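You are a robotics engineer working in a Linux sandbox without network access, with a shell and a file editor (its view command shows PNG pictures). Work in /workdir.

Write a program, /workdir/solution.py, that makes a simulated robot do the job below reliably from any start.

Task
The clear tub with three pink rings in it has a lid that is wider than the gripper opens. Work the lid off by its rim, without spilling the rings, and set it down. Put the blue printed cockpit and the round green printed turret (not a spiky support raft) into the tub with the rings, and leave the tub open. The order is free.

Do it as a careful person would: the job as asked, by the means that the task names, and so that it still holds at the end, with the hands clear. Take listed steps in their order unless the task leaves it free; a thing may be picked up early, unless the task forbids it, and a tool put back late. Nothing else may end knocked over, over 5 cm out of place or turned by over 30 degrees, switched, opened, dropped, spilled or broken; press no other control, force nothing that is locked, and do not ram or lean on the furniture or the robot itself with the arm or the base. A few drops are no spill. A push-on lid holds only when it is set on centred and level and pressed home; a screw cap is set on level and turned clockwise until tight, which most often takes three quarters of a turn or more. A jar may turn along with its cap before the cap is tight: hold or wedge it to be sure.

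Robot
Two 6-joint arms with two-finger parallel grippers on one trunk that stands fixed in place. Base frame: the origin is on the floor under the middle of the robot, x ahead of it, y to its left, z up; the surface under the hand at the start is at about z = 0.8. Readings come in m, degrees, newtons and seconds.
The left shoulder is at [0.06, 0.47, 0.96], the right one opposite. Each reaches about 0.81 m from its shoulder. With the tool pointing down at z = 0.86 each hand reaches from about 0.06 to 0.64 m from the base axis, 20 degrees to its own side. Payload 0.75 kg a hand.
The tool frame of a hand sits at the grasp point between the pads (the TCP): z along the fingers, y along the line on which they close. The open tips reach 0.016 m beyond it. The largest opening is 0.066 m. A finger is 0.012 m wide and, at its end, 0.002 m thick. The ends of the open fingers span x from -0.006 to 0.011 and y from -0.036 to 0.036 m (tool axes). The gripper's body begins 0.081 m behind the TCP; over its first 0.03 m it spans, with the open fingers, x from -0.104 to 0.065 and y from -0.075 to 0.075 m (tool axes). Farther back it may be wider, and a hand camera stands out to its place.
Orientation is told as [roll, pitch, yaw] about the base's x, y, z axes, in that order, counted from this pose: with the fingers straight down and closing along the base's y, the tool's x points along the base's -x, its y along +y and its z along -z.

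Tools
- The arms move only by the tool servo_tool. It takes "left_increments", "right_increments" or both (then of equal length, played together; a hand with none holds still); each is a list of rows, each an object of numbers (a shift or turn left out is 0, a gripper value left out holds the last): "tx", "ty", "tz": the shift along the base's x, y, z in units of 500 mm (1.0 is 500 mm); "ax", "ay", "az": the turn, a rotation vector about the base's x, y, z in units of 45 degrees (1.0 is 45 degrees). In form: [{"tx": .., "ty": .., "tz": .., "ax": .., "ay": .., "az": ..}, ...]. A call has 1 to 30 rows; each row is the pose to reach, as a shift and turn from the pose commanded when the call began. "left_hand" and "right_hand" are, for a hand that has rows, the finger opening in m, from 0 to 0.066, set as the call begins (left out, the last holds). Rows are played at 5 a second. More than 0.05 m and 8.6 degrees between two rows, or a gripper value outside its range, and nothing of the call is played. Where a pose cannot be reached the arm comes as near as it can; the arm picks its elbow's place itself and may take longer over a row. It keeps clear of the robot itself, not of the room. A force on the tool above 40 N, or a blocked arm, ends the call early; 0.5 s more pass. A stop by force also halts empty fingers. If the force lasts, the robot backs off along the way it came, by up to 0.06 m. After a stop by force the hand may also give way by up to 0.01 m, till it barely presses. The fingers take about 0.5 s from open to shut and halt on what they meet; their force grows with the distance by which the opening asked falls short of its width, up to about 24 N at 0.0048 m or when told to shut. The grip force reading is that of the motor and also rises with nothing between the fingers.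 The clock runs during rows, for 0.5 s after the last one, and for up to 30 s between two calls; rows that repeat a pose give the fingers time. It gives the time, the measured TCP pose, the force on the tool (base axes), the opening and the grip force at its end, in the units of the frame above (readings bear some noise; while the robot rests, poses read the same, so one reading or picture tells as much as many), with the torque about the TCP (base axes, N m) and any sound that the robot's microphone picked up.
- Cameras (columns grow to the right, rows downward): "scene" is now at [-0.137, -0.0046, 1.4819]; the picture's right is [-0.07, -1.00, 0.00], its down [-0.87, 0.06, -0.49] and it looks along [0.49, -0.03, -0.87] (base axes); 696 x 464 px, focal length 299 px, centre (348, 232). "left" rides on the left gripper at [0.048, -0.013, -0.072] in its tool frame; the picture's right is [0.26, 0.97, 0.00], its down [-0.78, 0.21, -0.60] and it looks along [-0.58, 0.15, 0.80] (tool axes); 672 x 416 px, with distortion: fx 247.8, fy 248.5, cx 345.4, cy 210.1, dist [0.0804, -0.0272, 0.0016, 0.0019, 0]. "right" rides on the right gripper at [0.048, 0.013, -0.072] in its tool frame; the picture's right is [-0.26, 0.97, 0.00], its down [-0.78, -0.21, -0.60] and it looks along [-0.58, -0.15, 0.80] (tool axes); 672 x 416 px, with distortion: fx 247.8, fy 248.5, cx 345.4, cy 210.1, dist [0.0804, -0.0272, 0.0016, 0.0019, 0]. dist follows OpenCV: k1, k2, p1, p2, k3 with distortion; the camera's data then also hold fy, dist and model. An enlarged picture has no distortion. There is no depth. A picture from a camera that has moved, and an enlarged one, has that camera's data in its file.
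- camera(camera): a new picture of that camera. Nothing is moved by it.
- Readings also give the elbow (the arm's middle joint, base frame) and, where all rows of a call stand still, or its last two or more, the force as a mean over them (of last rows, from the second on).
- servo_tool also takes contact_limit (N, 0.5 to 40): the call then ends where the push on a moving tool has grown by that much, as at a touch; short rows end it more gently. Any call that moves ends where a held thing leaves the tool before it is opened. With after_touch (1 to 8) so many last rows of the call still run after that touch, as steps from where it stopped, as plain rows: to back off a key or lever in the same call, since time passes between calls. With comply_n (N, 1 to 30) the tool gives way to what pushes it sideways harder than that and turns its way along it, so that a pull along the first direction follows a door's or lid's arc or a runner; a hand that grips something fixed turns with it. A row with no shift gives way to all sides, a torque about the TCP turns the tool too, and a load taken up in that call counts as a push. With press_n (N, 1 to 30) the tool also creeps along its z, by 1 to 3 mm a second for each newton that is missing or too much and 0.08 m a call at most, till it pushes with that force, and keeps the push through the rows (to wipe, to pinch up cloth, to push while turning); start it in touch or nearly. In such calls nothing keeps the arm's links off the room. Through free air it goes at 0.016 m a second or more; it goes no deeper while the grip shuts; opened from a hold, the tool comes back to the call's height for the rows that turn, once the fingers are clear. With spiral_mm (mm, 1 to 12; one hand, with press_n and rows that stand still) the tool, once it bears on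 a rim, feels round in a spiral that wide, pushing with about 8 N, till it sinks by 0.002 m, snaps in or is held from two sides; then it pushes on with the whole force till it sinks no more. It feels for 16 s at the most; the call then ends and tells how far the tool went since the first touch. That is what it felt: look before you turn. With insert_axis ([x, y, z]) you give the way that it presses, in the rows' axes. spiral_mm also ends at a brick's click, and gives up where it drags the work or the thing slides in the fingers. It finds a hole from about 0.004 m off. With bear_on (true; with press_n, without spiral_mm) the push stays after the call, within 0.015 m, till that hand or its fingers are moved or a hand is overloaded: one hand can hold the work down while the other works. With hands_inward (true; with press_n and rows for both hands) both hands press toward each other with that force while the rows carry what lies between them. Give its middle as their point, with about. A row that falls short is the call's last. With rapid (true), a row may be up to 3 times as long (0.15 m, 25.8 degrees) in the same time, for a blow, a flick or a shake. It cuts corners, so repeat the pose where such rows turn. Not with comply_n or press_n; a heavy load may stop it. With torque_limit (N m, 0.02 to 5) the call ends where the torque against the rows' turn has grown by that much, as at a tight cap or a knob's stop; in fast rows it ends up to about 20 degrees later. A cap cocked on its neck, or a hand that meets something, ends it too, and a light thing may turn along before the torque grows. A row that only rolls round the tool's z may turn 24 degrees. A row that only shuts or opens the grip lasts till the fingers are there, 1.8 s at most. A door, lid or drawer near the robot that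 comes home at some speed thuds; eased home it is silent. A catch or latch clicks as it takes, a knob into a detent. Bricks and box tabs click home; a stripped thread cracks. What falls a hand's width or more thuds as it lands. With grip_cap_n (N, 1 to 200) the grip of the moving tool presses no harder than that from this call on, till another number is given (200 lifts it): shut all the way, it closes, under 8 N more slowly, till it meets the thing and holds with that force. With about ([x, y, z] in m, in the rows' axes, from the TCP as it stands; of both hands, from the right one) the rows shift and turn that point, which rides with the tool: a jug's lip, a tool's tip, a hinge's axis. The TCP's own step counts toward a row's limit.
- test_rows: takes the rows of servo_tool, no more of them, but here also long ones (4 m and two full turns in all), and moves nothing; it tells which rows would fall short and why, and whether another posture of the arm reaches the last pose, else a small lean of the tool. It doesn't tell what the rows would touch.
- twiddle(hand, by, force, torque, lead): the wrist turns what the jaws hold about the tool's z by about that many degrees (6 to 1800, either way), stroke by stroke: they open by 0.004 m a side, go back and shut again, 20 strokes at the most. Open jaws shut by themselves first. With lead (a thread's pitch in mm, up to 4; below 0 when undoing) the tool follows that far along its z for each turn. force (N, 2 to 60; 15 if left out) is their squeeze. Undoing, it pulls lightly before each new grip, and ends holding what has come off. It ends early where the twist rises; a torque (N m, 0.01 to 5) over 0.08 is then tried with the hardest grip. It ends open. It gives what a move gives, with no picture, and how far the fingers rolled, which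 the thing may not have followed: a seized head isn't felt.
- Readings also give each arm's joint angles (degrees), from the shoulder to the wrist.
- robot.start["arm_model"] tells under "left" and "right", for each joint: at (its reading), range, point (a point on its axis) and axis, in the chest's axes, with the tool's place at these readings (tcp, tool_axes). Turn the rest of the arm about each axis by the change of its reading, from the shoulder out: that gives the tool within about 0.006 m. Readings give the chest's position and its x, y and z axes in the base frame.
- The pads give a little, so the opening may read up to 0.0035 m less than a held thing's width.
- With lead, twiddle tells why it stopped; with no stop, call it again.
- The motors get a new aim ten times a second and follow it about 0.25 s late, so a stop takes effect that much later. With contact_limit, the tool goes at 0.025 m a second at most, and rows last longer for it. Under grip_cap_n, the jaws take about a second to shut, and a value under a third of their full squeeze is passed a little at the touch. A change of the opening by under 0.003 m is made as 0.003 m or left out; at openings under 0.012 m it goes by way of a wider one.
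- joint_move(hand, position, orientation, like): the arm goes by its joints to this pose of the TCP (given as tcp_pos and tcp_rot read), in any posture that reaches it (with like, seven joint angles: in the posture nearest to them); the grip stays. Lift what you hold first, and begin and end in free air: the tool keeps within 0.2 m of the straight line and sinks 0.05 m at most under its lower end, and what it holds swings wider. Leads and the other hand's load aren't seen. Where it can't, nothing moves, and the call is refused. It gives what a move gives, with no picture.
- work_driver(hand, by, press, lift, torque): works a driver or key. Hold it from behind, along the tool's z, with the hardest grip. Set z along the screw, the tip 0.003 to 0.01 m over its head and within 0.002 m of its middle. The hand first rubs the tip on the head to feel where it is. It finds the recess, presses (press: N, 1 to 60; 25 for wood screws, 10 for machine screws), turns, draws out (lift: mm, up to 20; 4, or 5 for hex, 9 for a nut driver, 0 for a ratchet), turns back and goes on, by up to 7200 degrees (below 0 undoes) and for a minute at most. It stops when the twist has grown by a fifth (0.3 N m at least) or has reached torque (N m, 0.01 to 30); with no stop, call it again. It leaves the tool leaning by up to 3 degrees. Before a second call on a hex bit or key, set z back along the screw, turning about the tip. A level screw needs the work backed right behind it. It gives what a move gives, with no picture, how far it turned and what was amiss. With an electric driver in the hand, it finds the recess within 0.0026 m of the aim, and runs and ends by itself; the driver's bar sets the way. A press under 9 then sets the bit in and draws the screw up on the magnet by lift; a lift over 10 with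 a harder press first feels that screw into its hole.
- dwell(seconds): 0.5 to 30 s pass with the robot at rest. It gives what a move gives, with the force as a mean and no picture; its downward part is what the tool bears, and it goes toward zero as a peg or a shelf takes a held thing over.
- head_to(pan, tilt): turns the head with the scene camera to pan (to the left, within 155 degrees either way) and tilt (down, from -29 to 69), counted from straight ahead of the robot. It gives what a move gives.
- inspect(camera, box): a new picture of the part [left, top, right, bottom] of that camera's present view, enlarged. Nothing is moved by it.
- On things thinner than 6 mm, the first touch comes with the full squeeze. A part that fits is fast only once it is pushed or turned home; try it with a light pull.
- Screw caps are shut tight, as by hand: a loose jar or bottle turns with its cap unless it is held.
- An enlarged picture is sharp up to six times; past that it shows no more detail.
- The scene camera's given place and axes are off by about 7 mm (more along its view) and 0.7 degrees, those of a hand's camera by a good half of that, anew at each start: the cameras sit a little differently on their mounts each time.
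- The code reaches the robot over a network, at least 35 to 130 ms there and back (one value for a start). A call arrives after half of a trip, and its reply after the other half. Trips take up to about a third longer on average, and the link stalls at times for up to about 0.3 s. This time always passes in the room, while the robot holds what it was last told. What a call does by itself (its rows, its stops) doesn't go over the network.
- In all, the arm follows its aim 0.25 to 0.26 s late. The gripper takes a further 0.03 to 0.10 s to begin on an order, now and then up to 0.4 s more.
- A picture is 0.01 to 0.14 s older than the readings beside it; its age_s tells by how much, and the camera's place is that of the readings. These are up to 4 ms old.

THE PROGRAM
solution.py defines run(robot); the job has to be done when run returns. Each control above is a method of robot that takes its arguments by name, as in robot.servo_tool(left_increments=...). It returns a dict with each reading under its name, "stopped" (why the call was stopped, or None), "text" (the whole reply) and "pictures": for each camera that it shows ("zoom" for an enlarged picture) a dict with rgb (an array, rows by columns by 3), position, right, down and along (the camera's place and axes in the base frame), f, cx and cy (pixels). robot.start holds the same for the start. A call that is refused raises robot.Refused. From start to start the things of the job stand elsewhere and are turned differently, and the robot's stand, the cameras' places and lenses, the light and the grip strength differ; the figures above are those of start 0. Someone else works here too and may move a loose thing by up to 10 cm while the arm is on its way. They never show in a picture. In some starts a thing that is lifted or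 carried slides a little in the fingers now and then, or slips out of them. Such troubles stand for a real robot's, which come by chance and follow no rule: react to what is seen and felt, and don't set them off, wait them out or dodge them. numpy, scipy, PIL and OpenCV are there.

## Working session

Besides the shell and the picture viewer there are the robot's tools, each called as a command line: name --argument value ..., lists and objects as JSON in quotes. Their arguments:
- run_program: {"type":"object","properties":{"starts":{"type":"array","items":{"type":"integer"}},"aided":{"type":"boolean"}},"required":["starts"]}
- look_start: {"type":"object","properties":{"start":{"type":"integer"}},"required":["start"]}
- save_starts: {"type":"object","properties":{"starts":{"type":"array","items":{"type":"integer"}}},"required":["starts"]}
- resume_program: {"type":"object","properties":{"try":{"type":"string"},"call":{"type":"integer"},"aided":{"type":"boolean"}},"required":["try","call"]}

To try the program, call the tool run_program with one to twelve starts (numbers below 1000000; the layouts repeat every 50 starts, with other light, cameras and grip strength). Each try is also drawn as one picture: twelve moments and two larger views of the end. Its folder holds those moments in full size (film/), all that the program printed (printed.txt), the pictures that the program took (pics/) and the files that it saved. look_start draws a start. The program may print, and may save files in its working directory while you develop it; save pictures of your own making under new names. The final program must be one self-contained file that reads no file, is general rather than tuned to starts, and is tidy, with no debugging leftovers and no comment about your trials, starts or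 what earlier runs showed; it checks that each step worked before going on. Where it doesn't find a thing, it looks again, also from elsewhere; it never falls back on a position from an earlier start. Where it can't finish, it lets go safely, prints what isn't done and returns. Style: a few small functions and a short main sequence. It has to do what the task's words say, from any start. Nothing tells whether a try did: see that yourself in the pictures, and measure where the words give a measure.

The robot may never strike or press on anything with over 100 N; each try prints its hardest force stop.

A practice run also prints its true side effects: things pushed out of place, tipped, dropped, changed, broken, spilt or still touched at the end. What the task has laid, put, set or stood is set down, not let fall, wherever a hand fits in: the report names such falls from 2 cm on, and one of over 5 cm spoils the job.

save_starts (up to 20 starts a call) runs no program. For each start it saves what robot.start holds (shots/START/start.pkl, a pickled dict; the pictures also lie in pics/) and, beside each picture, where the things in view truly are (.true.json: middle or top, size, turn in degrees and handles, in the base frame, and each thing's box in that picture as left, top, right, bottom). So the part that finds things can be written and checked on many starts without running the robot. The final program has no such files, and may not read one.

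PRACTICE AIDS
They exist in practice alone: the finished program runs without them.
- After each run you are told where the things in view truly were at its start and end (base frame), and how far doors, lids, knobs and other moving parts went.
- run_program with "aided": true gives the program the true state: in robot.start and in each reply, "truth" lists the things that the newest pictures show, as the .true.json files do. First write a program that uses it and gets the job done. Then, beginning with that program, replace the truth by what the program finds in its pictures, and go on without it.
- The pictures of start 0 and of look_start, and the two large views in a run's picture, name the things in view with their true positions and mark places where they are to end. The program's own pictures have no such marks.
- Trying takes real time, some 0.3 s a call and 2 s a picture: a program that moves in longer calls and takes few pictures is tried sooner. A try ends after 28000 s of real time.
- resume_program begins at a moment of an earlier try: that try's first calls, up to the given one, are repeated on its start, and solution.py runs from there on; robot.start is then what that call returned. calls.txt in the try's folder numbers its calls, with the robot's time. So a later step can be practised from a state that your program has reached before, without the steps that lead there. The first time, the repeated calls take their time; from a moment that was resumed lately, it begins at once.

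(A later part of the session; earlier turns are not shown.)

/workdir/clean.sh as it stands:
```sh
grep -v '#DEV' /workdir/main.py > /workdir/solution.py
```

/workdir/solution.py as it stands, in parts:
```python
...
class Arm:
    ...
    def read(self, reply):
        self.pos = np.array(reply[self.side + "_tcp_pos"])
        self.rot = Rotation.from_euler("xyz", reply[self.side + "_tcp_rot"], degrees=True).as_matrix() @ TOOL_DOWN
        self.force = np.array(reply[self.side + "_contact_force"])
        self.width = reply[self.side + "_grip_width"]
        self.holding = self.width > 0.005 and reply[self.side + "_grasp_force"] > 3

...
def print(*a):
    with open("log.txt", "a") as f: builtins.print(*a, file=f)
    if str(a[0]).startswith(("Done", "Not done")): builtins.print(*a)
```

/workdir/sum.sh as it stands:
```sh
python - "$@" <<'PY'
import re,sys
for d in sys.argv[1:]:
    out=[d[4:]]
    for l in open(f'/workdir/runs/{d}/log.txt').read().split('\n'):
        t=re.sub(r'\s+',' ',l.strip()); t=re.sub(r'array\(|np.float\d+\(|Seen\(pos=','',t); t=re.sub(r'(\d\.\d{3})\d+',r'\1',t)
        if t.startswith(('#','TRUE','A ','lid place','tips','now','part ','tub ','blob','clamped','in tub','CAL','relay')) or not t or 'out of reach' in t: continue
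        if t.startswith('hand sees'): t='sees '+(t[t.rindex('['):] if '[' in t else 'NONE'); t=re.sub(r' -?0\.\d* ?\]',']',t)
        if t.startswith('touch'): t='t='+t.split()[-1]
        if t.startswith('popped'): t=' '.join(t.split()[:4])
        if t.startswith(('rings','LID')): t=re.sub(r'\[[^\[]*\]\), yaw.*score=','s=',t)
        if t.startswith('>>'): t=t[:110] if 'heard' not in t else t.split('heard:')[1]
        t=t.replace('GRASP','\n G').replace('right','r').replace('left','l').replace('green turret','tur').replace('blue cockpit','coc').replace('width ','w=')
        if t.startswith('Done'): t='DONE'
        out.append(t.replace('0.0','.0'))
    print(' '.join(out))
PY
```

run_program --starts '[731208,412310,90563,654337,288133,570001,330252,120705,845612,267815,399917,703430]'

```text
start 731208: the program ran to its end; ended at 319 s after 233 calls; force stops 0; side effects: none; picture: runs/061_start731208/film.png
truly, at the start (base frame, m): print tub middle [0.38, -0.2, 0.836], turned -90.0 degrees; printed cockpit middle [0.352, 0.168, 0.812], turned -38.0 degrees; printed turret middle [0.562, 0.015, 0.814], turned -23.0 degrees; print tub lid middle [0.38, -0.2, 0.87], turned -90.0 degrees; printed collar middle [0.343, -0.201, 0.825], turned -91.0 degrees; printed collar middle [0.344, -0.149, 0.825], turned -91.0 degrees; printed collar middle [0.343, -0.253, 0.825], turned -91.0 degrees; support raft middle [0.535, 0.105, 0.81], turned -110.0 degrees; turret print middle [0.64, 0.032, 0.921], turned -90.0 degrees; cockpit print middle [0.64, -0.03, 0.918], turned -90.0 degrees; loaded build plate middle [0.64, 0.0, 0.856], turned -90.0 degrees; plastic scraper middle [0.598, -0.16, 0.803], turned -15.0 degrees; printed hull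 middle [0.6, -0.33, 0.815], turned -90.0 degrees; support raft middle [0.535, -0.425, 0.812], turned -50.0 degrees; printed cockpit middle [0.62, 0.21, 0.814], turned -70.0 degrees
truly, at the end (base frame, m): print tub middle [0.384, -0.198, 0.836], turned -89.0 degrees; printed cockpit middle [0.412, -0.234, 0.815], turned 97.0 degrees; printed turret middle [0.413, -0.188, 0.817], turned -68.0 degrees; print tub lid middle [0.392, -0.44, 0.805], turned -88.0 degrees; printed collar middle [0.347, -0.253, 0.825], turned -90.0 degrees; support raft middle [0.535, -0.425, 0.812], turned -50.0 degrees; printed collar middle [0.347, -0.201, 0.825], turned -90.0 degrees; masking tape middle [0.54, -0.575, 0.809], turned -90.0 degrees; printed collar middle [0.347, -0.149, 0.825], turned -90.0 degrees; printed collar middle [0.57, 0.56, 0.813], turned -50.0 degrees; sponge middle [0.56, -0.66, 0.816]; beaker middle [0.64, -0.5, 0.845], turned -90.0 degrees; printed hull middle [0.6, -0.33, 0.815], turned -90.0 degrees
truly, parts that move: kitchen scale tare button slides from 0 (shut) to 2 (open) mm: -0 at the start, -0 to -0 on the way, -0 at the end; stirrer knob turns from 0 (shut) to 180 (open) degrees: 0 at the start, 0 to 0 on the way, 0 at the end
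Done: the lid is off and set down, and the cockpit and the turret are in the tub.

start 412310: the program ran to its end; ended at 328 s after 243 calls; force stops 0; side effects: none; picture: runs/061_start412310/film.png
truly, at the start (base frame, m): print tub middle [0.43, -0.2, 0.836], turned -90.0 degrees; printed cockpit middle [0.336, 0.071, 0.812], turned -162.0 degrees; printed turret middle [0.557, -0.052, 0.814], turned -82.0 degrees; print tub lid middle [0.43, -0.2, 0.87], turned -90.0 degrees; printed collar middle [0.393, -0.201, 0.825], turned -91.0 degrees; printed collar middle [0.393, -0.253, 0.825], turned -91.0 degrees; printed collar middle [0.394, -0.149, 0.825], turned -91.0 degrees; support raft middle [0.585, 0.105, 0.81], turned -110.0 degrees; support raft middle [0.585, -0.425, 0.812], turned -50.0 degrees; plastic scraper middle [0.648, -0.16, 0.803], turned -15.0 degrees; printed hull middle [0.65, -0.33, 0.815], turned -90.0 degrees; cockpit print middle [0.69, -0.03, 0.918], turned -90.0 degrees; turret print middle [0.69, 0.032, 0.921], turned -90.0 degrees; loaded build plate middle [0.69, 0.0, 0.856], turned -90.0 degrees
truly, at the end (base frame, m): print tub middle [0.433, -0.198, 0.836], turned -88.0 degrees; printed cockpit middle [0.458, -0.232, 0.815], turned -89.0 degrees; printed turret middle [0.458, -0.168, 0.817], turned -111.0 degrees; print tub lid middle [0.438, -0.453, 0.805], turned -88.0 degrees; printed collar middle [0.397, -0.253, 0.825], turned -89.0 degrees; printed collar middle [0.396, -0.201, 0.825], turned -89.0 degrees; support raft middle [0.585, -0.425, 0.812], turned -50.0 degrees; printed collar middle [0.395, -0.149, 0.825], turned -89.0 degrees; masking tape middle [0.59, -0.575, 0.809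], turned -90.0 degrees
truly, parts that move: kitchen scale tare button slides from 0 (shut) to 2 (open) mm: -0 at the start, -0 to -0 on the way, -0 at the end; stirrer knob turns from 0 (shut) to 180 (open) degrees: 0 at the start, 0 to 0 on the way, 0 at the end
Done: the lid is off and set down, and the cockpit and the turret are in the tub.

start 90563: the program ran to its end; ended at 404 s after 292 calls; force stops 0; side effects: none; picture: runs/061_start90563/film.png
truly, at the start (base frame, m): print tub middle [0.43, -0.1, 0.836], turned -90.0 degrees; printed cockpit middle [0.546, 0.071, 0.812], turned 169.0 degrees; printed turret middle [0.603, 0.046, 0.814], turned 112.0 degrees; print tub lid middle [0.43, -0.1, 0.87], turned -90.0 degrees; printed collar middle [0.393, -0.153, 0.825], turned -91.0 degrees; printed collar middle [0.393, -0.101, 0.825], turned -91.0 degrees; printed collar middle [0.394, -0.049, 0.825], turned -91.0 degrees; support raft middle [0.585, -0.325, 0.812], turned -50.0 degrees; printed hull middle [0.65, -0.23, 0.815], turned -90.0 degrees; plastic scraper middle [0.648, -0.06, 0.803], turned -15.0 degrees; cockpit print middle [0.69, 0.07, 0.918], turned -90.0 degrees; support raft middle [0.585, 0.205, 0.81], turned -110.0 degrees
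truly, at the end (base frame, m): print tub middle [0.435, -0.089, 0.836], turned -88.0 degrees; printed cockpit middle [0.459, -0.119, 0.815], turned -81.0 degrees; printed turret middle [0.457, -0.066, 0.817], turned 117.0 degrees; print tub lid middle [0.449, -0.332, 0.805], turned -87.0 degrees; masking tape middle [0.59, -0.475, 0.809], turned -90.0 degrees; printed collar middle [0.399, -0.146, 0.825], turned -89.0 degrees; support raft middle [0.585, -0.325, 0.812], turned -50.0 degrees; sponge middle [0.61, -0.56, 0.816]
truly, parts that move: kitchen scale tare button slides from 0 (shut) to 2 (open) mm: -0 at the start, -0 to -0 on the way, -0 at the end; stirrer knob turns from 0 (shut) to 180 (open) degrees: 0 at the start, 0 to 0 on the way, 0 at the end
Done: the lid is off and set down, and the cockpit and the turret are in the tub.

start 654337: the program ran to its end; ended at 365 s after 271 calls; force stops 0; side effects: none; picture: runs/061_start654337/film.png
truly, at the start (base frame, m): print tub middle [0.38, -0.15, 0.836], turned -90.0 degrees; printed cockpit middle [0.353, 0.086, 0.812], turned -159.0 degrees; printed turret middle [0.56, 0.059, 0.814], turned 158.0 degrees; print tub lid middle [0.38, -0.15, 0.87], turned -90.0 degrees; printed collar middle [0.343, -0.151, 0.825], turned -91.0 degrees; printed collar middle [0.343, -0.203, 0.825], turned -91.0 degrees; printed collar middle [0.344, -0.099, 0.825], turned -91.0 degrees; support raft middle [0.535, 0.155, 0.81], turned -110.0 degrees; plastic scraper middle [0.598, -0.109, 0.803], turned -15.0 degrees; turret print middle [0.64, 0.082, 0.921], turned -90.0 degrees; cockpit print middle [0.64, 0.02, 0.918], turned -90.0 degrees; printed hull middle [0.6, -0.28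, 0.815], turned -90.0 degrees; support raft middle [0.535, -0.375, 0.812], turned -50.0 degrees; loaded build plate middle [0.64, 0.05, 0.856], turned -90.0 degrees
truly, at the end (base frame, m): print tub middle [0.373, -0.152, 0.836], turned -89.0 degrees; printed cockpit middle [0.402, -0.177, 0.815], turned -84.0 degrees; printed turret middle [0.397, -0.124, 0.817], turned 111.0 degrees; print tub lid middle [0.39, -0.399, 0.805], turned -89.0 degrees; printed collar middle [0.336, -0.208, 0.825], turned -90.0 degrees; support raft middle [0.535, -0.375, 0.812], turned -50.0 degrees; masking tape middle [0.54, -0.525, 0.809], turned -90.0 degrees; printed collar middle [0.336, -0.155, 0.825], turned -90.0 degrees; sponge middle [0.56, -0.61, 0.816]; printed collar middle [0.57, 0.61, 0.813], turned -50.0 degrees; beaker middle [0.64, -0.45, 0.845], turned -90.0 degrees; printed collar middle [0.336, -0.104, 0.825], turned -89.0 degrees; printed hull middle [0.6, -0.28, 0.815], turned -90.0 degrees
truly, parts that move: kitchen scale tare button slides from 0 (shut) to 2 (open) mm: -0 at the start, -0 to -0 on the way, -0 at the end; stirrer knob turns from 0 (shut) to 180 (open) degrees: 0 at the start, 0 to 0 on the way, 0 at the end
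Done: the lid is off and set down, and the cockpit and the turret are in the tub.

start 288133: the program ran to its end; ended at 362 s after 269 calls; force stops 0; side effects: none; picture: runs/061_start288133/film.png
truly, at the start (base frame, m): print tub middle [0.43, -0.15, 0.836], turned -90.0 degrees; printed cockpit middle [0.391, 0.086, 0.812], turned -115.0 degrees; printed turret middle [0.496, 0.221, 0.814], turned 33.0 degrees; print tub lid middle [0.43, -0.15, 0.87], turned -90.0 degrees; printed collar middle [0.393, -0.151, 0.825], turned -91.0 degrees; printed collar middle [0.393, -0.203, 0.825], turned -91.0 degrees; printed collar middle [0.394, -0.099, 0.825], turned -91.0 degrees; support raft middle [0.585, 0.155, 0.81], turned -110.0 degrees; support raft middle [0.585, -0.375, 0.812], turned -50.0 degrees; plastic scraper middle [0.648, -0.11, 0.803], turned -15.0 degrees; printed hull middle [0.65, -0.28, 0.815], turned -90.0 degrees; turret print middle [0.69, 0.082, 0.921], turned -90.0 degrees
truly, at the end (base frame, m): print tub middle [0.432, -0.152, 0.836], turned -92.0 degrees; printed cockpit middle [0.461, -0.132, 0.815], turned 89.0 degrees; printed turret middle [0.457, -0.187, 0.817], turned 10.0 degrees; print tub lid middle [0.438, -0.396, 0.805], turned -92.0 degrees; printed collar middle [0.393, -0.202, 0.825], turned -93.0 degrees; printed collar middle [0.396, -0.149, 0.825], turned -93.0 degrees; support raft middle [0.585, -0.375, 0.812], turned -50.0 degrees; masking tape middle [0.59, -0.525, 0.809], turned -90.0 degrees
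truly, parts that move: kitchen scale tare button slides from 0 (shut) to 2 (open) mm: -0 at the start, -0 to -0 on the way, -0 at the end; stirrer knob turns from 0 (shut) to 180 (open) degrees: 0 at the start, 0 to 0 on the way, 0 at the end
Done: the lid is off and set down, and the cockpit and the turret are in the tub.

start 570001: the program ran to its end; ended at 357 s after 258 calls; force stops 0; side effects: none; picture: runs/061_start570001/film.png
truly, at the start (base frame, m): print tub middle [0.33, -0.2, 0.836], turned -90.0 degrees; printed cockpit middle [0.328, 0.091, 0.812], turned -130.0 degrees; printed turret middle [0.423, 0.075, 0.814], turned 180.0 degrees; print tub lid middle [0.33, -0.2, 0.87], turned -90.0 degrees; printed collar middle [0.293, -0.201, 0.825], turned -91.0 degrees; printed collar middle [0.293, -0.253, 0.825], turned -91.0 degrees; printed collar middle [0.294, -0.149, 0.825], turned -91.0 degrees; support raft middle [0.485, 0.105, 0.81], turned -110.0 degrees; printed hull middle [0.55, -0.33, 0.815], turned -90.0 degrees; plastic scraper middle [0.548, -0.159, 0.803], turned -15.0 degrees; turret print middle [0.59, 0.032, 0.921], turned -90.0 degrees; cockpit print middle [0.59, -0.03, 0.918], turned -90.0 degrees; support raft middle [0.485, -0.425, 0.812], turned -50.0 degrees; loaded build plate middle [0.59, 0.0, 0.856], turned -90.0 degrees; sanding block middle [0.654, -0.22, 0.815], turned -90.0 degrees; beaker middle [0.59, -0.5, 0.845], turned -90.0 degrees
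truly, at the end (base frame, m): print tub middle [0.328, -0.196, 0.836], turned -89.0 degrees; printed cockpit middle [0.346, -0.226, 0.815], turned 88.0 degrees; printed turret middle [0.348, -0.17, 0.817], turned 20.0 degrees; print tub lid middle [0.342, -0.44, 0.805], turned -88.0 degrees; printed collar middle [0.292, -0.252, 0.825], turned -90.0 degrees; support raft middle [0.485, -0.425, 0.812], turned -50.0 degrees; printed collar middle [0.292, -0.199, 0.825], turned -90.0 degrees; masking tape middle [0.49, -0.575, 0.809], turned -90.0 degrees; printed collar middle [0.52, 0.56, 0.813], turned -50.0 degrees; printed collar middle [0.292, -0.147, 0.825], turned -90.0 degrees; beaker middle [0.59, -0.5, 0.845], turned -90.0 degrees; printed hull middle [0.55, -0.33, 0.815], turned -90.0 degrees; sponge middle [0.51, -0.66, 0.816]; support raft middle [0.61, 0.4, 0.808], turned -25.0 degrees; steel parts tray middle [0.57, 0.25, 0.81], turned -88.0 degrees; curing chamber door middle [0.694, 0.546, 0.948], turned to 0.0 degrees (shut 0.0, open 115.0)
truly, parts that move: curing chamber door turns from 0 (shut) to 115 (open) degrees: 0 at the start, 0 to 0 on the way, 0 at the end; kitchen scale tare button slides from 0 (shut) to 2 (open) mm: -0 at the start, -0 to -0 on the way, -0 at the end; stirrer knob turns from 0 (shut) to 180 (open) degrees: 0 at the start, 0 to 0 on the way, 0 at the end
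Done: the lid is off and set down, and the cockpit and the turret are in the tub.

start 330252: the program ran to its end; ended at 351 s after 260 calls; force stops 0; side effects: none; picture: runs/061_start330252/film.png
truly, at the start (base frame, m): print tub middle [0.38, -0.15, 0.836], turned -90.0 degrees; printed cockpit middle [0.381, 0.054, 0.812], turned 29.0 degrees; printed turret middle [0.418, 0.213, 0.814], turned 49.0 degrees; print tub lid middle [0.38, -0.15, 0.87], turned -90.0 degrees; printed collar middle [0.343, -0.151, 0.825], turned -91.0 degrees; printed collar middle [0.343, -0.203, 0.825], turned -91.0 degrees; printed collar middle [0.344, -0.099, 0.825], turned -91.0 degrees; support raft middle [0.535, 0.155, 0.81], turned -110.0 degrees; turret print middle [0.64, 0.082, 0.921], turned -90.0 degrees; cockpit print middle [0.64, 0.02, 0.918], turned -90.0 degrees; loaded build plate middle [0.64, 0.05, 0.856], turned -90.0 degrees; support raft middle [0.535, -0.375, 0.812], turned -50.0 degrees; plastic scraper middle [0.598, -0.11, 0.803], turned -15.0 degrees; printed hull middle [0.6, -0.28, 0.815], turned -90.0 degrees
truly, at the end (base frame, m): print tub middle [0.381, -0.143, 0.836], turned -90.0 degrees; printed cockpit middle [0.408, -0.117, 0.815], turned 91.0 degrees; printed turret middle [0.402, -0.174, 0.817], turned 12.0 degrees; print tub lid middle [0.385, -0.389, 0.805], turned -89.0 degrees; printed collar middle [0.343, -0.198, 0.825], turned -91.0 degrees; support raft middle [0.535, -0.375, 0.812], turned -50.0 degrees; masking tape middle [0.54, -0.525, 0.809], turned -90.0 degrees; printed collar middle [0.344, -0.146, 0.825], turned -92.0 degrees; sponge middle [0.56, -0.61, 0.816]; printed collar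 middle [0.57, 0.61, 0.813], turned -50.0 degrees; beaker middle [0.64, -0.45, 0.845], turned -90.0 degrees; printed collar middle [0.345, -0.095, 0.825], turned -91.0 degrees; printed hull middle [0.6, -0.28, 0.815], turned -90.0 degrees
truly, parts that move: kitchen scale tare button slides from 0 (shut) to 2 (open) mm: -0 at the start, -0 to -0 on the way, -0 at the end; stirrer knob turns from 0 (shut) to 180 (open) degrees: 0 at the start, 0 to 0 on the way, 0 at the end
Done: the lid is off and set down, and the cockpit and the turret are in the tub.

start 120705: the program ran to its end; ended at 313 s after 224 calls; force stops 0; side effects: none; picture: runs/061_start120705/film.png
truly, at the start (base frame, m): print tub middle [0.38, -0.2, 0.836], turned -90.0 degrees; printed cockpit middle [0.365, -0.005, 0.812], turned -169.0 degrees; printed turret middle [0.397, 0.114, 0.814], turned -174.0 degrees; print tub lid middle [0.38, -0.2, 0.87], turned -90.0 degrees; printed collar middle [0.344, -0.149, 0.825], turned -91.0 degrees; printed collar middle [0.343, -0.253, 0.825], turned -91.0 degrees; printed collar middle [0.343, -0.201, 0.825], turned -91.0 degrees; support raft middle [0.535, 0.105, 0.81], turned -110.0 degrees; turret print middle [0.64, 0.032, 0.921], turned -90.0 degrees; cockpit print middle [0.64, -0.03, 0.918], turned -90.0 degrees; loaded build plate middle [0.64, 0.0, 0.856], turned -90.0 degrees; support raft middle [0.535, -0.425, 0.812], turned -50.0 degrees; printed hull middle [0.6, -0.33, 0.815], turned -90.0 degrees; printed cockpit middle [0.62, 0.21, 0.814], turned -70.0 degrees
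truly, at the end (base frame, m): print tub middle [0.371, -0.205, 0.836], turned -89.0 degrees; printed cockpit middle [0.393, -0.234, 0.815], turned 94.0 degrees; printed turret middle [0.394, -0.177, 0.817], turned 153.0 degrees; print tub lid middle [0.387, -0.45, 0.805], turned -90.0 degrees; printed collar middle [0.334, -0.261, 0.825], turned -90.0 degrees; printed collar middle [0.335, -0.209, 0.825], turned -90.0 degrees; support raft middle [0.535, -0.425, 0.812], turned -50.0 degrees; masking tape middle [0.54, -0.575, 0.809], turned -90.0 degrees; printed collar middle [0.335, -0.157, 0.825], turned -90.0 degrees; printed collar middle [0.57, 0.56, 0.813], turned -50.0 degrees; printed hull middle [0.6, -0.33, 0.815], turned -90.0 degrees; beaker middle [0.64, -0.5, 0.845], turned -90.0 degrees; sponge middle [0.56, -0.66, 0.816]
truly, parts that move: kitchen scale tare button slides from 0 (shut) to 2 (open) mm: -0 at the start, -0 to -0 on the way, -0 at the end; stirrer knob turns from 0 (shut) to 180 (open) degrees: 0 at the start, 0 to 0 on the way, 0 at the end
Done: the lid is off and set down, and the cockpit and the turret are in the tub.

start 845612: the program ran to its end; ended at 370 s after 258 calls; force stops 0; side effects: none; picture: runs/061_start845612/film.png
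truly, at the start (base frame, m): print tub middle [0.38, -0.15, 0.836], turned -90.0 degrees; printed cockpit middle [0.331, 0.171, 0.812], turned 83.0 degrees; printed turret middle [0.455, 0.218, 0.814], turned -94.0 degrees; print tub lid middle [0.38, -0.15, 0.87], turned -90.0 degrees; printed collar middle [0.344, -0.099, 0.825], turned -91.0 degrees; printed collar middle [0.343, -0.151, 0.825], turned -91.0 degrees; printed collar middle [0.343, -0.203, 0.825], turned -91.0 degrees; support raft middle [0.535, 0.155, 0.81], turned -110.0 degrees; turret print middle [0.64, 0.082, 0.921], turned -90.0 degrees; cockpit print middle [0.64, 0.02, 0.918], turned -90.0 degrees; loaded build plate middle [0.64, 0.05, 0.856], turned -90.0 degrees; printed cockpit middle [0.62, 0.26, 0.814], turned -70.0 degrees; steel parts tray middle [0.62, 0.3, 0.81], turned -88.0 degrees; plastic scraper middle [0.598, -0.109, 0.803], turned -15.0 degrees
truly, at the end (base frame, m): print tub middle [0.379, -0.152, 0.836], turned -88.0 degrees; printed cockpit middle [0.402, -0.175, 0.815], turned 95.0 degrees; printed turret middle [0.396, -0.123, 0.817], turned 142.0 degrees; print tub lid middle [0.393, -0.397, 0.805], turned -87.0 degrees; printed collar middle [0.342, -0.208, 0.825], turned -91.0 degrees; support raft middle [0.535, -0.375, 0.812], turned -50.0 degrees; masking tape middle [0.54, -0.525, 0.809], turned -90.0 degrees; printed collar middle [0.342, -0.156, 0.825], turned -90.0 degrees; sponge middle [0.56, -0.61, 0.816]; printed collar middle [0.57, 0.61, 0.813], turned -50.0 degrees; beaker middle [0.64, -0.45, 0.845], turned -90.0 degrees; printed collar middle [0.342, -0.102, 0.825], turned -90.0 degrees; printed hull middle [0.6, -0.28, 0.815], turned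 -90.0 degrees
truly, parts that move: kitchen scale tare button slides from 0 (shut) to 2 (open) mm: -0 at the start, -0 to -0 on the way, -0 at the end; stirrer knob turns from 0 (shut) to 180 (open) degrees: 0 at the start, 0 to 0 on the way, 0 at the end
Done: the lid is off and set down, and the cockpit and the turret are in the tub.

start 267815: the program ran to its end; ended at 315 s after 222 calls; force stops 0; side effects: none; picture: runs/061_start267815/film.png
truly, at the start (base frame, m): print tub middle [0.33, -0.2, 0.836], turned -90.0 degrees; printed cockpit middle [0.386, 0.148, 0.812], turned 174.0 degrees; printed turret middle [0.387, -0.003, 0.814], turned 112.0 degrees; print tub lid middle [0.33, -0.2, 0.87], turned -90.0 degrees; printed collar middle [0.293, -0.253, 0.825], turned -91.0 degrees; printed collar middle [0.293, -0.201, 0.825], turned -91.0 degrees; printed collar middle [0.294, -0.149, 0.825], turned -91.0 degrees; support raft middle [0.485, 0.105, 0.81], turned -110.0 degrees; turret print middle [0.59, 0.032, 0.921], turned -90.0 degrees; cockpit print middle [0.59, -0.03, 0.918], turned -90.0 degrees; support raft middle [0.485, -0.425, 0.812], turned -50.0 degrees; printed hull middle [0.55, -0.33, 0.815], turned -90.0 degrees; loaded build plate middle [0.59, 0.0, 0.856], turned -90.0 degrees; plastic scraper middle [0.548, -0.16, 0.803], turned -15.0 degrees; printed cockpit middle [0.57, 0.21, 0.814], turned -70.0 degrees; sanding block middle [0.654, -0.22, 0.815], turned -90.0 degrees
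truly, at the end (base frame, m): print tub middle [0.332, -0.208, 0.836], turned -89.0 degrees; printed cockpit middle [0.358, -0.189, 0.815], turned 93.0 degrees; printed turret middle [0.358, -0.24, 0.817], turned 67.0 degrees; print tub lid middle [0.342, -0.441, 0.805], turned -89.0 degrees; printed collar middle [0.295, -0.262, 0.825], turned -90.0 degrees; support raft middle [0.485, -0.425, 0.812], turned -50.0 degrees; printed collar middle [0.295, -0.21, 0.825], turned -90.0 degrees; masking tape middle [0.49, -0.575, 0.809], turned -90.0 degrees; printed collar middle [0.52, 0.56, 0.813], turned -50.0 degrees; printed collar middle [0.295, -0.157, 0.825], turned -90.0 degrees; beaker middle [0.59, -0.5, 0.845], turned -90.0 degrees; printed hull middle [0.55, -0.33, 0.815], turned -90.0 degrees; sponge middle [0.51, -0.66, 0.816]; support raft middle [0.61, 0.4, 0.808], turned -25.0 degrees; curing chamber door middle [0.694, 0.545, 0.948], turned to 0.0 degrees (shut 0.0, open 115.0); steel parts tray middle [0.57, 0.25, 0.81], turned -88.0 degrees
truly, parts that move: curing chamber door turns from 0 (shut) to 115 (open) degrees: 0 at the start, 0 to 0 on the way, 0 at the end; kitchen scale tare button slides from 0 (shut) to 2 (open) mm: -0 at the start, -0 to -0 on the way, -0 at the end; stirrer knob turns from 0 (shut) to 180 (open) degrees: 0 at the start, 0 to 0 on the way, 0 at the end
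Done: the lid is off and set down, and the cockpit and the turret are in the tub.

start 399917: the program ran to its end; ended at 313 s after 229 calls; force stops 0; side effects: none; picture: runs/061_start399917/film.png
truly, at the start (base frame, m): print tub middle [0.38, -0.15, 0.836], turned -90.0 degrees; printed cockpit middle [0.367, 0.182, 0.812], turned -173.0 degrees; printed turret middle [0.401, 0.002, 0.814], turned 48.0 degrees; print tub lid middle [0.38, -0.15, 0.87], turned -90.0 degrees; printed collar middle [0.343, -0.151, 0.825], turned -91.0 degrees; printed collar middle [0.343, -0.203, 0.825], turned -91.0 degrees; printed collar middle [0.344, -0.099, 0.825], turned -91.0 degrees; support raft middle [0.535, 0.155, 0.81], turned -110.0 degrees; turret print middle [0.64, 0.082, 0.921], turned -90.0 degrees; cockpit print middle [0.64, 0.02, 0.918], turned -90.0 degrees; loaded build plate middle [0.64, 0.05, 0.856], turned -90.0 degrees; support raft middle [0.535, -0.375, 0.812], turned -50.0 degrees; printed hull middle [0.6, -0.28, 0.815], turned -90.0 degrees; plastic scraper middle [0.598, -0.11, 0.803], turned -15.0 degrees
truly, at the end (base frame, m): print tub middle [0.385, -0.148, 0.836], turned -89.0 degrees; printed cockpit middle [0.412, -0.181, 0.815], turned -87.0 degrees; printed turret middle [0.407, -0.126, 0.817], turned 131.0 degrees; print tub lid middle [0.386, -0.397, 0.805], turned -89.0 degrees; printed collar middle [0.348, -0.201, 0.825], turned -90.0 degrees; support raft middle [0.535, -0.375, 0.812], turned -50.0 degrees; masking tape middle [0.54, -0.525, 0.809], turned -90.0 degrees; printed collar middle [0.348, -0.15, 0.825], turned -90.0 degrees; sponge middle [0.56, -0.61, 0.816]; printed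 collar middle [0.57, 0.61, 0.813], turned -50.0 degrees; beaker middle [0.64, -0.45, 0.845], turned -90.0 degrees; printed collar middle [0.348, -0.098, 0.825], turned -90.0 degrees; printed hull middle [0.6, -0.28, 0.815], turned -90.0 degrees
truly, parts that move: kitchen scale tare button slides from 0 (shut) to 2 (open) mm: -0 at the start, -0 to -0 on the way, -0 at the end; stirrer knob turns from 0 (shut) to 180 (open) degrees: 0 at the start, 0 to 0 on the way, 0 at the end
Done: the lid is off and set down, and the cockpit and the turret are in the tub.

start 703430: the program ran to its end; ended at 281 s after 203 calls; force stops 0; side effects: none; picture: runs/061_start703430/film.png
truly, at the start (base frame, m): print tub middle [0.33, -0.2, 0.836], turned -90.0 degrees; printed cockpit middle [0.389, -0.028, 0.812], turned 70.0 degrees; printed turret middle [0.494, 0.03, 0.814], turned -76.0 degrees; print tub lid middle [0.33, -0.2, 0.87], turned -90.0 degrees; printed collar middle [0.293, -0.253, 0.825], turned -91.0 degrees; printed collar middle [0.293, -0.201, 0.825], turned -91.0 degrees; printed collar middle [0.294, -0.149, 0.825], turned -91.0 degrees; support raft middle [0.485, 0.105, 0.81], turned -110.0 degrees; turret print middle [0.59, 0.032, 0.921], turned -90.0 degrees; cockpit print middle [0.59, -0.03, 0.918], turned -90.0 degrees; loaded build plate middle [0.59, 0.0, 0.856], turned -90.0 degrees; printed hull middle [0.55, -0.33, 0.815], turned -90.0 degrees; support raft middle [0.485, -0.425, 0.812], turned -50.0 degrees; plastic scraper middle [0.548, -0.159, 0.803], turned -15.0 degrees; printed cockpit middle [0.57, 0.21, 0.814], turned -70.0 degrees; sanding block middle [0.654, -0.22, 0.815], turned -90.0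 degrees
truly, at the end (base frame, m): print tub middle [0.329, -0.198, 0.836], turned -89.0 degrees; printed cockpit middle [0.352, -0.229, 0.815], turned 96.0 degrees; printed turret middle [0.35, -0.171, 0.817], turned -125.0 degrees; print tub lid middle [0.344, -0.449, 0.805], turned -88.0 degrees; printed collar middle [0.292, -0.254, 0.825], turned -91.0 degrees; support raft middle [0.485, -0.425, 0.812], turned -50.0 degrees; printed collar middle [0.292, -0.202, 0.825], turned -90.0 degrees; masking tape middle [0.49, -0.575, 0.809], turned -90.0 degrees; printed collar middle [0.52, 0.56, 0.813], turned -50.0 degrees; beaker middle [0.59, -0.5, 0.845], turned -90.0 degrees; printed collar middle [0.292, -0.149, 0.825], turned -90.0 degrees; printed hull middle [0.55, -0.33, 0.815], turned -90.0 degrees; sponge middle [0.51, -0.66, 0.816]; support raft middle [0.61, 0.4, 0.808], turned -25.0 degrees; curing chamber door middle [0.694, 0.546, 0.948], turned to 0.0 degrees (shut 0.0, open 115.0)
truly, parts that move: curing chamber door turns from 0 (shut) to 115 (open) degrees: 0 at the start, 0 to 0 on the way, 0 at the end; kitchen scale tare button slides from 0 (shut) to 2 (open) mm: -0 at the start, -0 to -0 on the way, -0 at the end; stirrer knob turns from 0 (shut) to 180 (open) degrees: 0 at the start, 0 to 0 on the way, 0 at the end
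Done: the lid is off and set down, and the cockpit and the turret are in the tub.
```

```bash
cd /workdir; ./sum.sh $(ls runs | grep ^061) | sed 's/place ([^)]*) \[[^]]*\]//g' | cut -c1-330; grep -h '   place' runs/061*/log.txt | sort | uniq -c | sort -k5 | awk '{print $5,$6,$7}' | sort -u | head -30 | tr '\n' ' '
```

```text
start120705  pop popped True toe 4.5 rings [-.003 .012] LID 0.455 [.004 .012 0. ] 1.0  
 G r coc .019 [ 0.36 -.013] 0 101 tilt0 head [-0. -0.] sees [-.000 .004] sees [ .001 -.001] t=.001 miss -.001 -.000 w=.031 over tub 0.29 [0. .001] put r .005  
 G l tur .02 [0.392 0.107] 0 -47 tilt0 head [-0. -0.] sees [.006 .007] sees [-.001 -.001] t=.000 miss .000 -.001 w=.036 put l .001  
 G r tur .019 [ 0.306 -.031] 0 16 tilt0 head [0. 0.] sees [-.002 .009] sees [ .002 -.001] t=.001 miss .003 -.002 w=.036 over tub 0.28 [-.001 0. ] put r .004 DONE
start267815  pop popped True toe 4.5 rings [-.003 .009] LID 0.390 [.005 .015 0. ] 1.5  
 G r tur .017 [ 0.384 -.006] 4 55 tilt0 head [-0. 0.] sees [ .004 -.006] sees [-.000 .000] t=-.000 miss .004 .001 w=.036 over tub 0.27 [0. 0.] put r .003  
 G l coc .019 [0.382 0.146] 0 -100 tilt0 head [-0. -0.] sees [.006 .012] sees [-.000 .000] t=-.001 miss .001 -.000 w=.030 put l -.001  
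 G r coc .017 [ 0.281 -.041] 4 116 tilt0 head [-.005 .001] sees [ .010 -.007] sees [-0. .000] t=-.000 miss -.001 -.000 w=.030 over tub 0.28 [-.001 0. ] put r .005 DONE
start288133  pop popped True toe 4.5 rings [-.003 .007] LID 0.401 [.008 .009 0. ] -2.5  
 G l tur .02 [0.511 0.229] 0 -28 tilt0 head [0. 0.] sees [-.019 -.01] sees [0. .002] t=.002 miss -.000 .002 w=.036 put l .003  
 G l coc .019 [0.399 .092] 0 -22 tilt0 head [ 0. -0.] sees [-.015 -.003] sees [.000 .002] t=.003 miss -.002 .001 w=.031 put l .002  
 G r tur .005 [ 0.337 -.007] 0 -16 tilt0 head [ 0. -0.] sees [-.002 -.010] sees [-.002 .002] t=-.002 miss -.000 .001 w=.037 over tub 0.3 [0. 0.] put r .001  
 G r coc -.002 [0.406 .034] 12 117 tilt-11 head None sees [ .003 -.008] sees [-.005 -.006] t=-.002 miss .002 -.002 w=.030 over tub 0.31 [-.001 0. ] put r .009 DONE
start330252  pop popped True toe 4.5 rings [-.003 .008] LID 0.459 [.001 .018 0. ] 0.5  
 G l tur .02 [0.419 0.204] 0 -37 tilt0 head [-0. -0.] sees [-.003 .013] sees [.000 0.] t=-.0 miss .001 -.001 w=.037 put l .000  
 G r tur .010 [0.302 .015] 0 3 tilt0 head [ .001 -0. ] sees [-.005 -.003] sees [.003 .000] t=.001 miss .001 -.001 w=.037 over tub 0.31 [0. 0.] put r .004  
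 G l coc .02 [0.379 .048] 0 -58 tilt0 head [0. 0.] sees [-.000 .014] sees [.001 .000] t=.000 miss .000 -.001 w=.030 put l .000  
 G r coc .013 [0.309 .023] 0 -63 tilt0 head [-.004 .007] sees [-.004 -.001] sees [.002 .000] t=.003 miss -.002 .004 t=.003 miss .000 -.001 w=.030 over tub 0.33 [0. 0.] put r .009 DONE
start399917  pop popped True toe 4.5 rings [-.005 .007] LID 0.371 [-.002 .013 0. ] 1.0  
 G l coc .019 [0.367 0.18 ] 0 -87 tilt0 head [-0. 0.] sees [.001 .007] sees [-.000 .001] t=-.000 miss .001 .000 w=.031 put l -.000  
 G r coc .012 [0.305 .015] 0 -69 tilt0 head [-.003 .001] sees [ .002 -.008] sees [.001 .001] t=.000 miss -.001 .001 w=.030 over tub 0.29 [0. 0.] put r .006  
 G r tur .001 [ 0.401 -.001] 0 -81 tilt0 head None sees [ .006 -.003] sees [-.003 -.004] t=.001 miss .002 .001 w=.036 over tub 0.31 [0. .001] put r .006 DONE
start412310  pop popped True toe 4.5 rings [-.003 .005] LID 0.409 [-.003 .006 0. ] 2.0  
 G r coc -.006 [0.333 .065] 16 -73 tilt0 head [0. 0.] sees [ .005 -.002] sees [-.001 .001] t=-.002 miss -.007 -.001 t=-.001 miss -.000 -.002 w=.030 over tub 0.29 [0. .001] put r .013  
 G l tur -.024 [ 0.557 -.058] 44 -47 tilt0 head [-.004 -.004] sees [-.003 .001] sees [ .001 -.001] t=.001 miss .017 .002 t=.001 miss -.001 -.002 w=.034 put l .004  
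 G r tur .016 [0.357 .011] 4 13 tilt0 head [0. 0.] sees [ .003 -.002] sees [-.000 .001] t=.001 miss .006 .002 t=.001 miss -.001 -.002 w=.036 over tub 0.3 [0. 0.] put r .005 DONE
start570001  pop popped True toe 4.5 rings [-.003 .006] LID 0.425 [.007 .017 0. ] 1.5  
 G l coc .019 [0.325 .088] 0 -43 tilt0 head [0. 0.] sees [.002 .016] sees [-.000 -.001] t=.002 miss .001 -.000 w=.030 put l .006  
 G r coc .014 [ 0.277 -.038] 8 116 tilt1 head [-.002 .001] sees [.004 .005] sees [-.000 -.000] t=.000 miss -.003 .000 w=.031 over tub 0.29 [0. .001] put r .009  
 G l tur .019 [0.423 .073] 0 42 tilt0 head [-0. 0.] sees [-.001 .013] sees [ .001 -.002] t=.002 miss -.002 -.002 w=.035 put l .008  
 G r tur .02 [ 0.271 -.022] 0 65 tilt0 head [-.001 -0. ] sees [.002 .005] sees [.000 0.] t=.000 miss .000 -.001 w=.037 over tub 0.32 [-.001 .001] put r .003 DONE
start654337  pop popped True toe 4.5 rings [-.004 .002] LID 0.431 [.005 .01 0. ] 1.5  
 G l coc .019 [0.358 .085] 0 -68 tilt0 head [ 0. -0.] sees [-.010 .004] sees [.000 .002] t=.001 miss -.000 .003 w=.031 put l .000  
 G r coc .008 [0.309 .013] 0 -62 tilt0 head [ 0. -0.] sees [-.004 .009] sees [-.001 .000] t=.000 miss -.000 -.002 w=.031 over tub 0.36 [0. 0.] put r .004  
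 G l tur -.020 [0.57 .062] 40 6 tilt0 head None sees [-.019 .005] sees [-.000 -.000] t=-.003 miss .026 .004 t=-.003 miss .002 .000 w=.036 put l .010  
 G r tur .018 [0.309 .026] 0 -12 tilt0 head [-0. -0.] sees [-.005 .008] sees [-.001 -.000] t=.000 miss -.002 -.004 t=-.000 miss .0 -.003 w=.036 over tub 0.34 [-.001 0. ] put r .003 DONE
start703430  pop popped True toe 4.5 rings [-.003 .008] LID 0.429 [.007 .015 0. ] 2.0  
 G r coc .011 [ 0.387 -.03 ] 0 3 tilt0 head [0. 0.] sees [-.004 .002] sees [ .001 -.000] t=.001 miss .000 .0 w=.030 over tub 0.3 [0. .002] put r .004  
 G r tur -.018 [0.495 .027] 44 49 tilt0 head None sees [-0. -.006] sees [.001 .001] t=.002 miss .016 -.002 t=.003 miss .001 .001 w=.036 over tub 0.33 [0. .001] put r .013 DONE
start731208  pop popped True toe 4.5 rings [-.005 .007] LID 0.451 [.009 .015 0. ] 2.0  
 G l coc .019 [0.346 0.161] 0 -128 tilt0 head [0. 0.] sees [.012 .001] sees [-.002 .001] t=.001 miss -.000 -.003 w=.031 put l .003  
 G r coc .016 [ 0.305 -.027] 0 -65 tilt0 head [-.001 .002] sees [-.007 .011] sees [ .004 -.001] t=.006 miss .000 .005 t=.006 miss .001 -.002 w=.031 over tub 0.29 [0. 0.] put r .011  
 G r tur -.033 [0.561 .005] 44 43 tilt0 head None sees [ .012 -.006] sees [.004 .002] t=.007 miss -.000 .001 w=.034 over tub 0.28 [-.001 0. ] put r .015 DONE
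start845612  pop popped True toe 4.5 rings [-.004 .007] LID 0.380 [.002 .013 0. ] 3.0  
 G l coc .019 [0.327 0.161] 0 -6 tilt0 head [-0. 0.] sees [.004 .015] sees [-.002 -.001] t=.000 miss -.002 -.002 w=.031 put l .001  
 G r coc .013 [0.304 .02 ] 0 -60 tilt0 head [0. 0.] sees [.002 .012] sees [-.000 .001] t=-.000 miss -.001 .000 w=.031 over tub 0.32 [-.001 .001] put r .002  
 G l tur .019 [0.453 0.206] 0 41 tilt0 head [-0. .001] sees [.003 .015] sees [-.001 -.002] t=.000 miss -.001 -.001 w=.035 put l .000  
 G r tur .019 [0.3 .021] 0 19 tilt0 head [0. .001] sees [.002 .009] sees [-.000 .000] t=-.000 miss -.000 .000 w=.036 over tub 0.31 [-.001 .001] put r .002 DONE
start90563  pop  snap  pop popped True toe 4.5 rings [-.004 .009] LID 0.345 [.005 .021 0. ] 3.0  
 G l coc -.017 [0.533 .061] 20 -110 tilt18 head [-.001 -.004] sees [.015 .016] sees [-.003 .000] t=-.001 miss .007 .005 t=-.001 miss .000 .001 w=.029 put l .016  
 G r coc -.005 [0.319 .037] 4 -57 tilt1 head [0. 0.] sees [.000 .02] sees [-.000 -.002] t=.006 miss .002 .000 w=.030 over tub 0.34 [0. 0.] put r .020  
 G l tur -.025 [0.591 .037] 40 -39 tilt0 head None sees [.003 .006] sees [-.002 -.000] t=-.000 miss .016 -.002 t=.0 miss .000 .001 w=.035 put l .014  
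 G r tur .001 [0.323 .041] 0 -27 tilt0 head [ 0. -0.] sees [-.000 .020] sees [ .001 -.003] t=.004 miss .005 -.006 t=.004 miss .000 -.001 w=.035 over tub 0.34 [0. 0.] put r .007 DONE
[-0.014 -0.001]  [-0.014 -0.002]  [-0.015 -0.001]  [-0.015 -0.004]  [-0.015 -0.005]  [-0.015 0.002]  [-0.016 -0.005]  [-0.016 -0.006]  [-0.017 -0.002]  [-0.017 -0.003]  [-0.017 -0.004]  [-0.018 -0.001]  [-0.018 -0.002]  [-0.018 -0.003]  [-0.018 -0.004]  [-0.019 -0.005]  [-0.02 -0.002]  [-0.02 -0.003]  [-0.021 -0.004]  
```

```bash
cd /workdir && ./clean.sh && python - <<'E'
import ast,re
src=open('solution.py').read(); t=ast.parse(src)
print(len(src.split('\n')),'lines; long:',[i+1 for i,l in enumerate(src.split('\n')) if len(l)>120])
names=[n.name for n in ast.walk(t) if isinstance(n,(ast.FunctionDef,ast.ClassDef))]+[x.id for n in t.body if isinstance(n,ast.Assign) for tg in n.targets for x in ast.walk(tg) if isinstance(x,ast.Name)]
print('unused',[n for n in names if len(re.findall(r'\b'+n+r'\b',src))<2])
for f in ast.walk(t):
    if isinstance(f,ast.FunctionDef):
        used={n.id for n in ast.walk(f) if isinstance(n,ast.Name) and isinstance(n.ctx,ast.Load)}
        st={n.id for n in ast.walk(f) if isinstance(n,ast.Name) and isinstance(n.ctx,ast.Store)}|{a.arg for a in f.args.args}
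        if st-used-{'_','self'}: print(f.name,st-used)
print(re.findall(r'.*(?:print\(|open\(|truth|peek|log\().*',src))
E
python -m pyflakes solution.py 2>&1 | head; cp solution.py solution_062.py
```

```text
908 lines; long: []
unused []
['        print("Done: the lid is off and set down, and the cockpit and the turret are in the tub.")', '        print(f"Not done: {\'; \'.join(undone)} ({trouble}).")']
python3.13: No module named pyflakes
```

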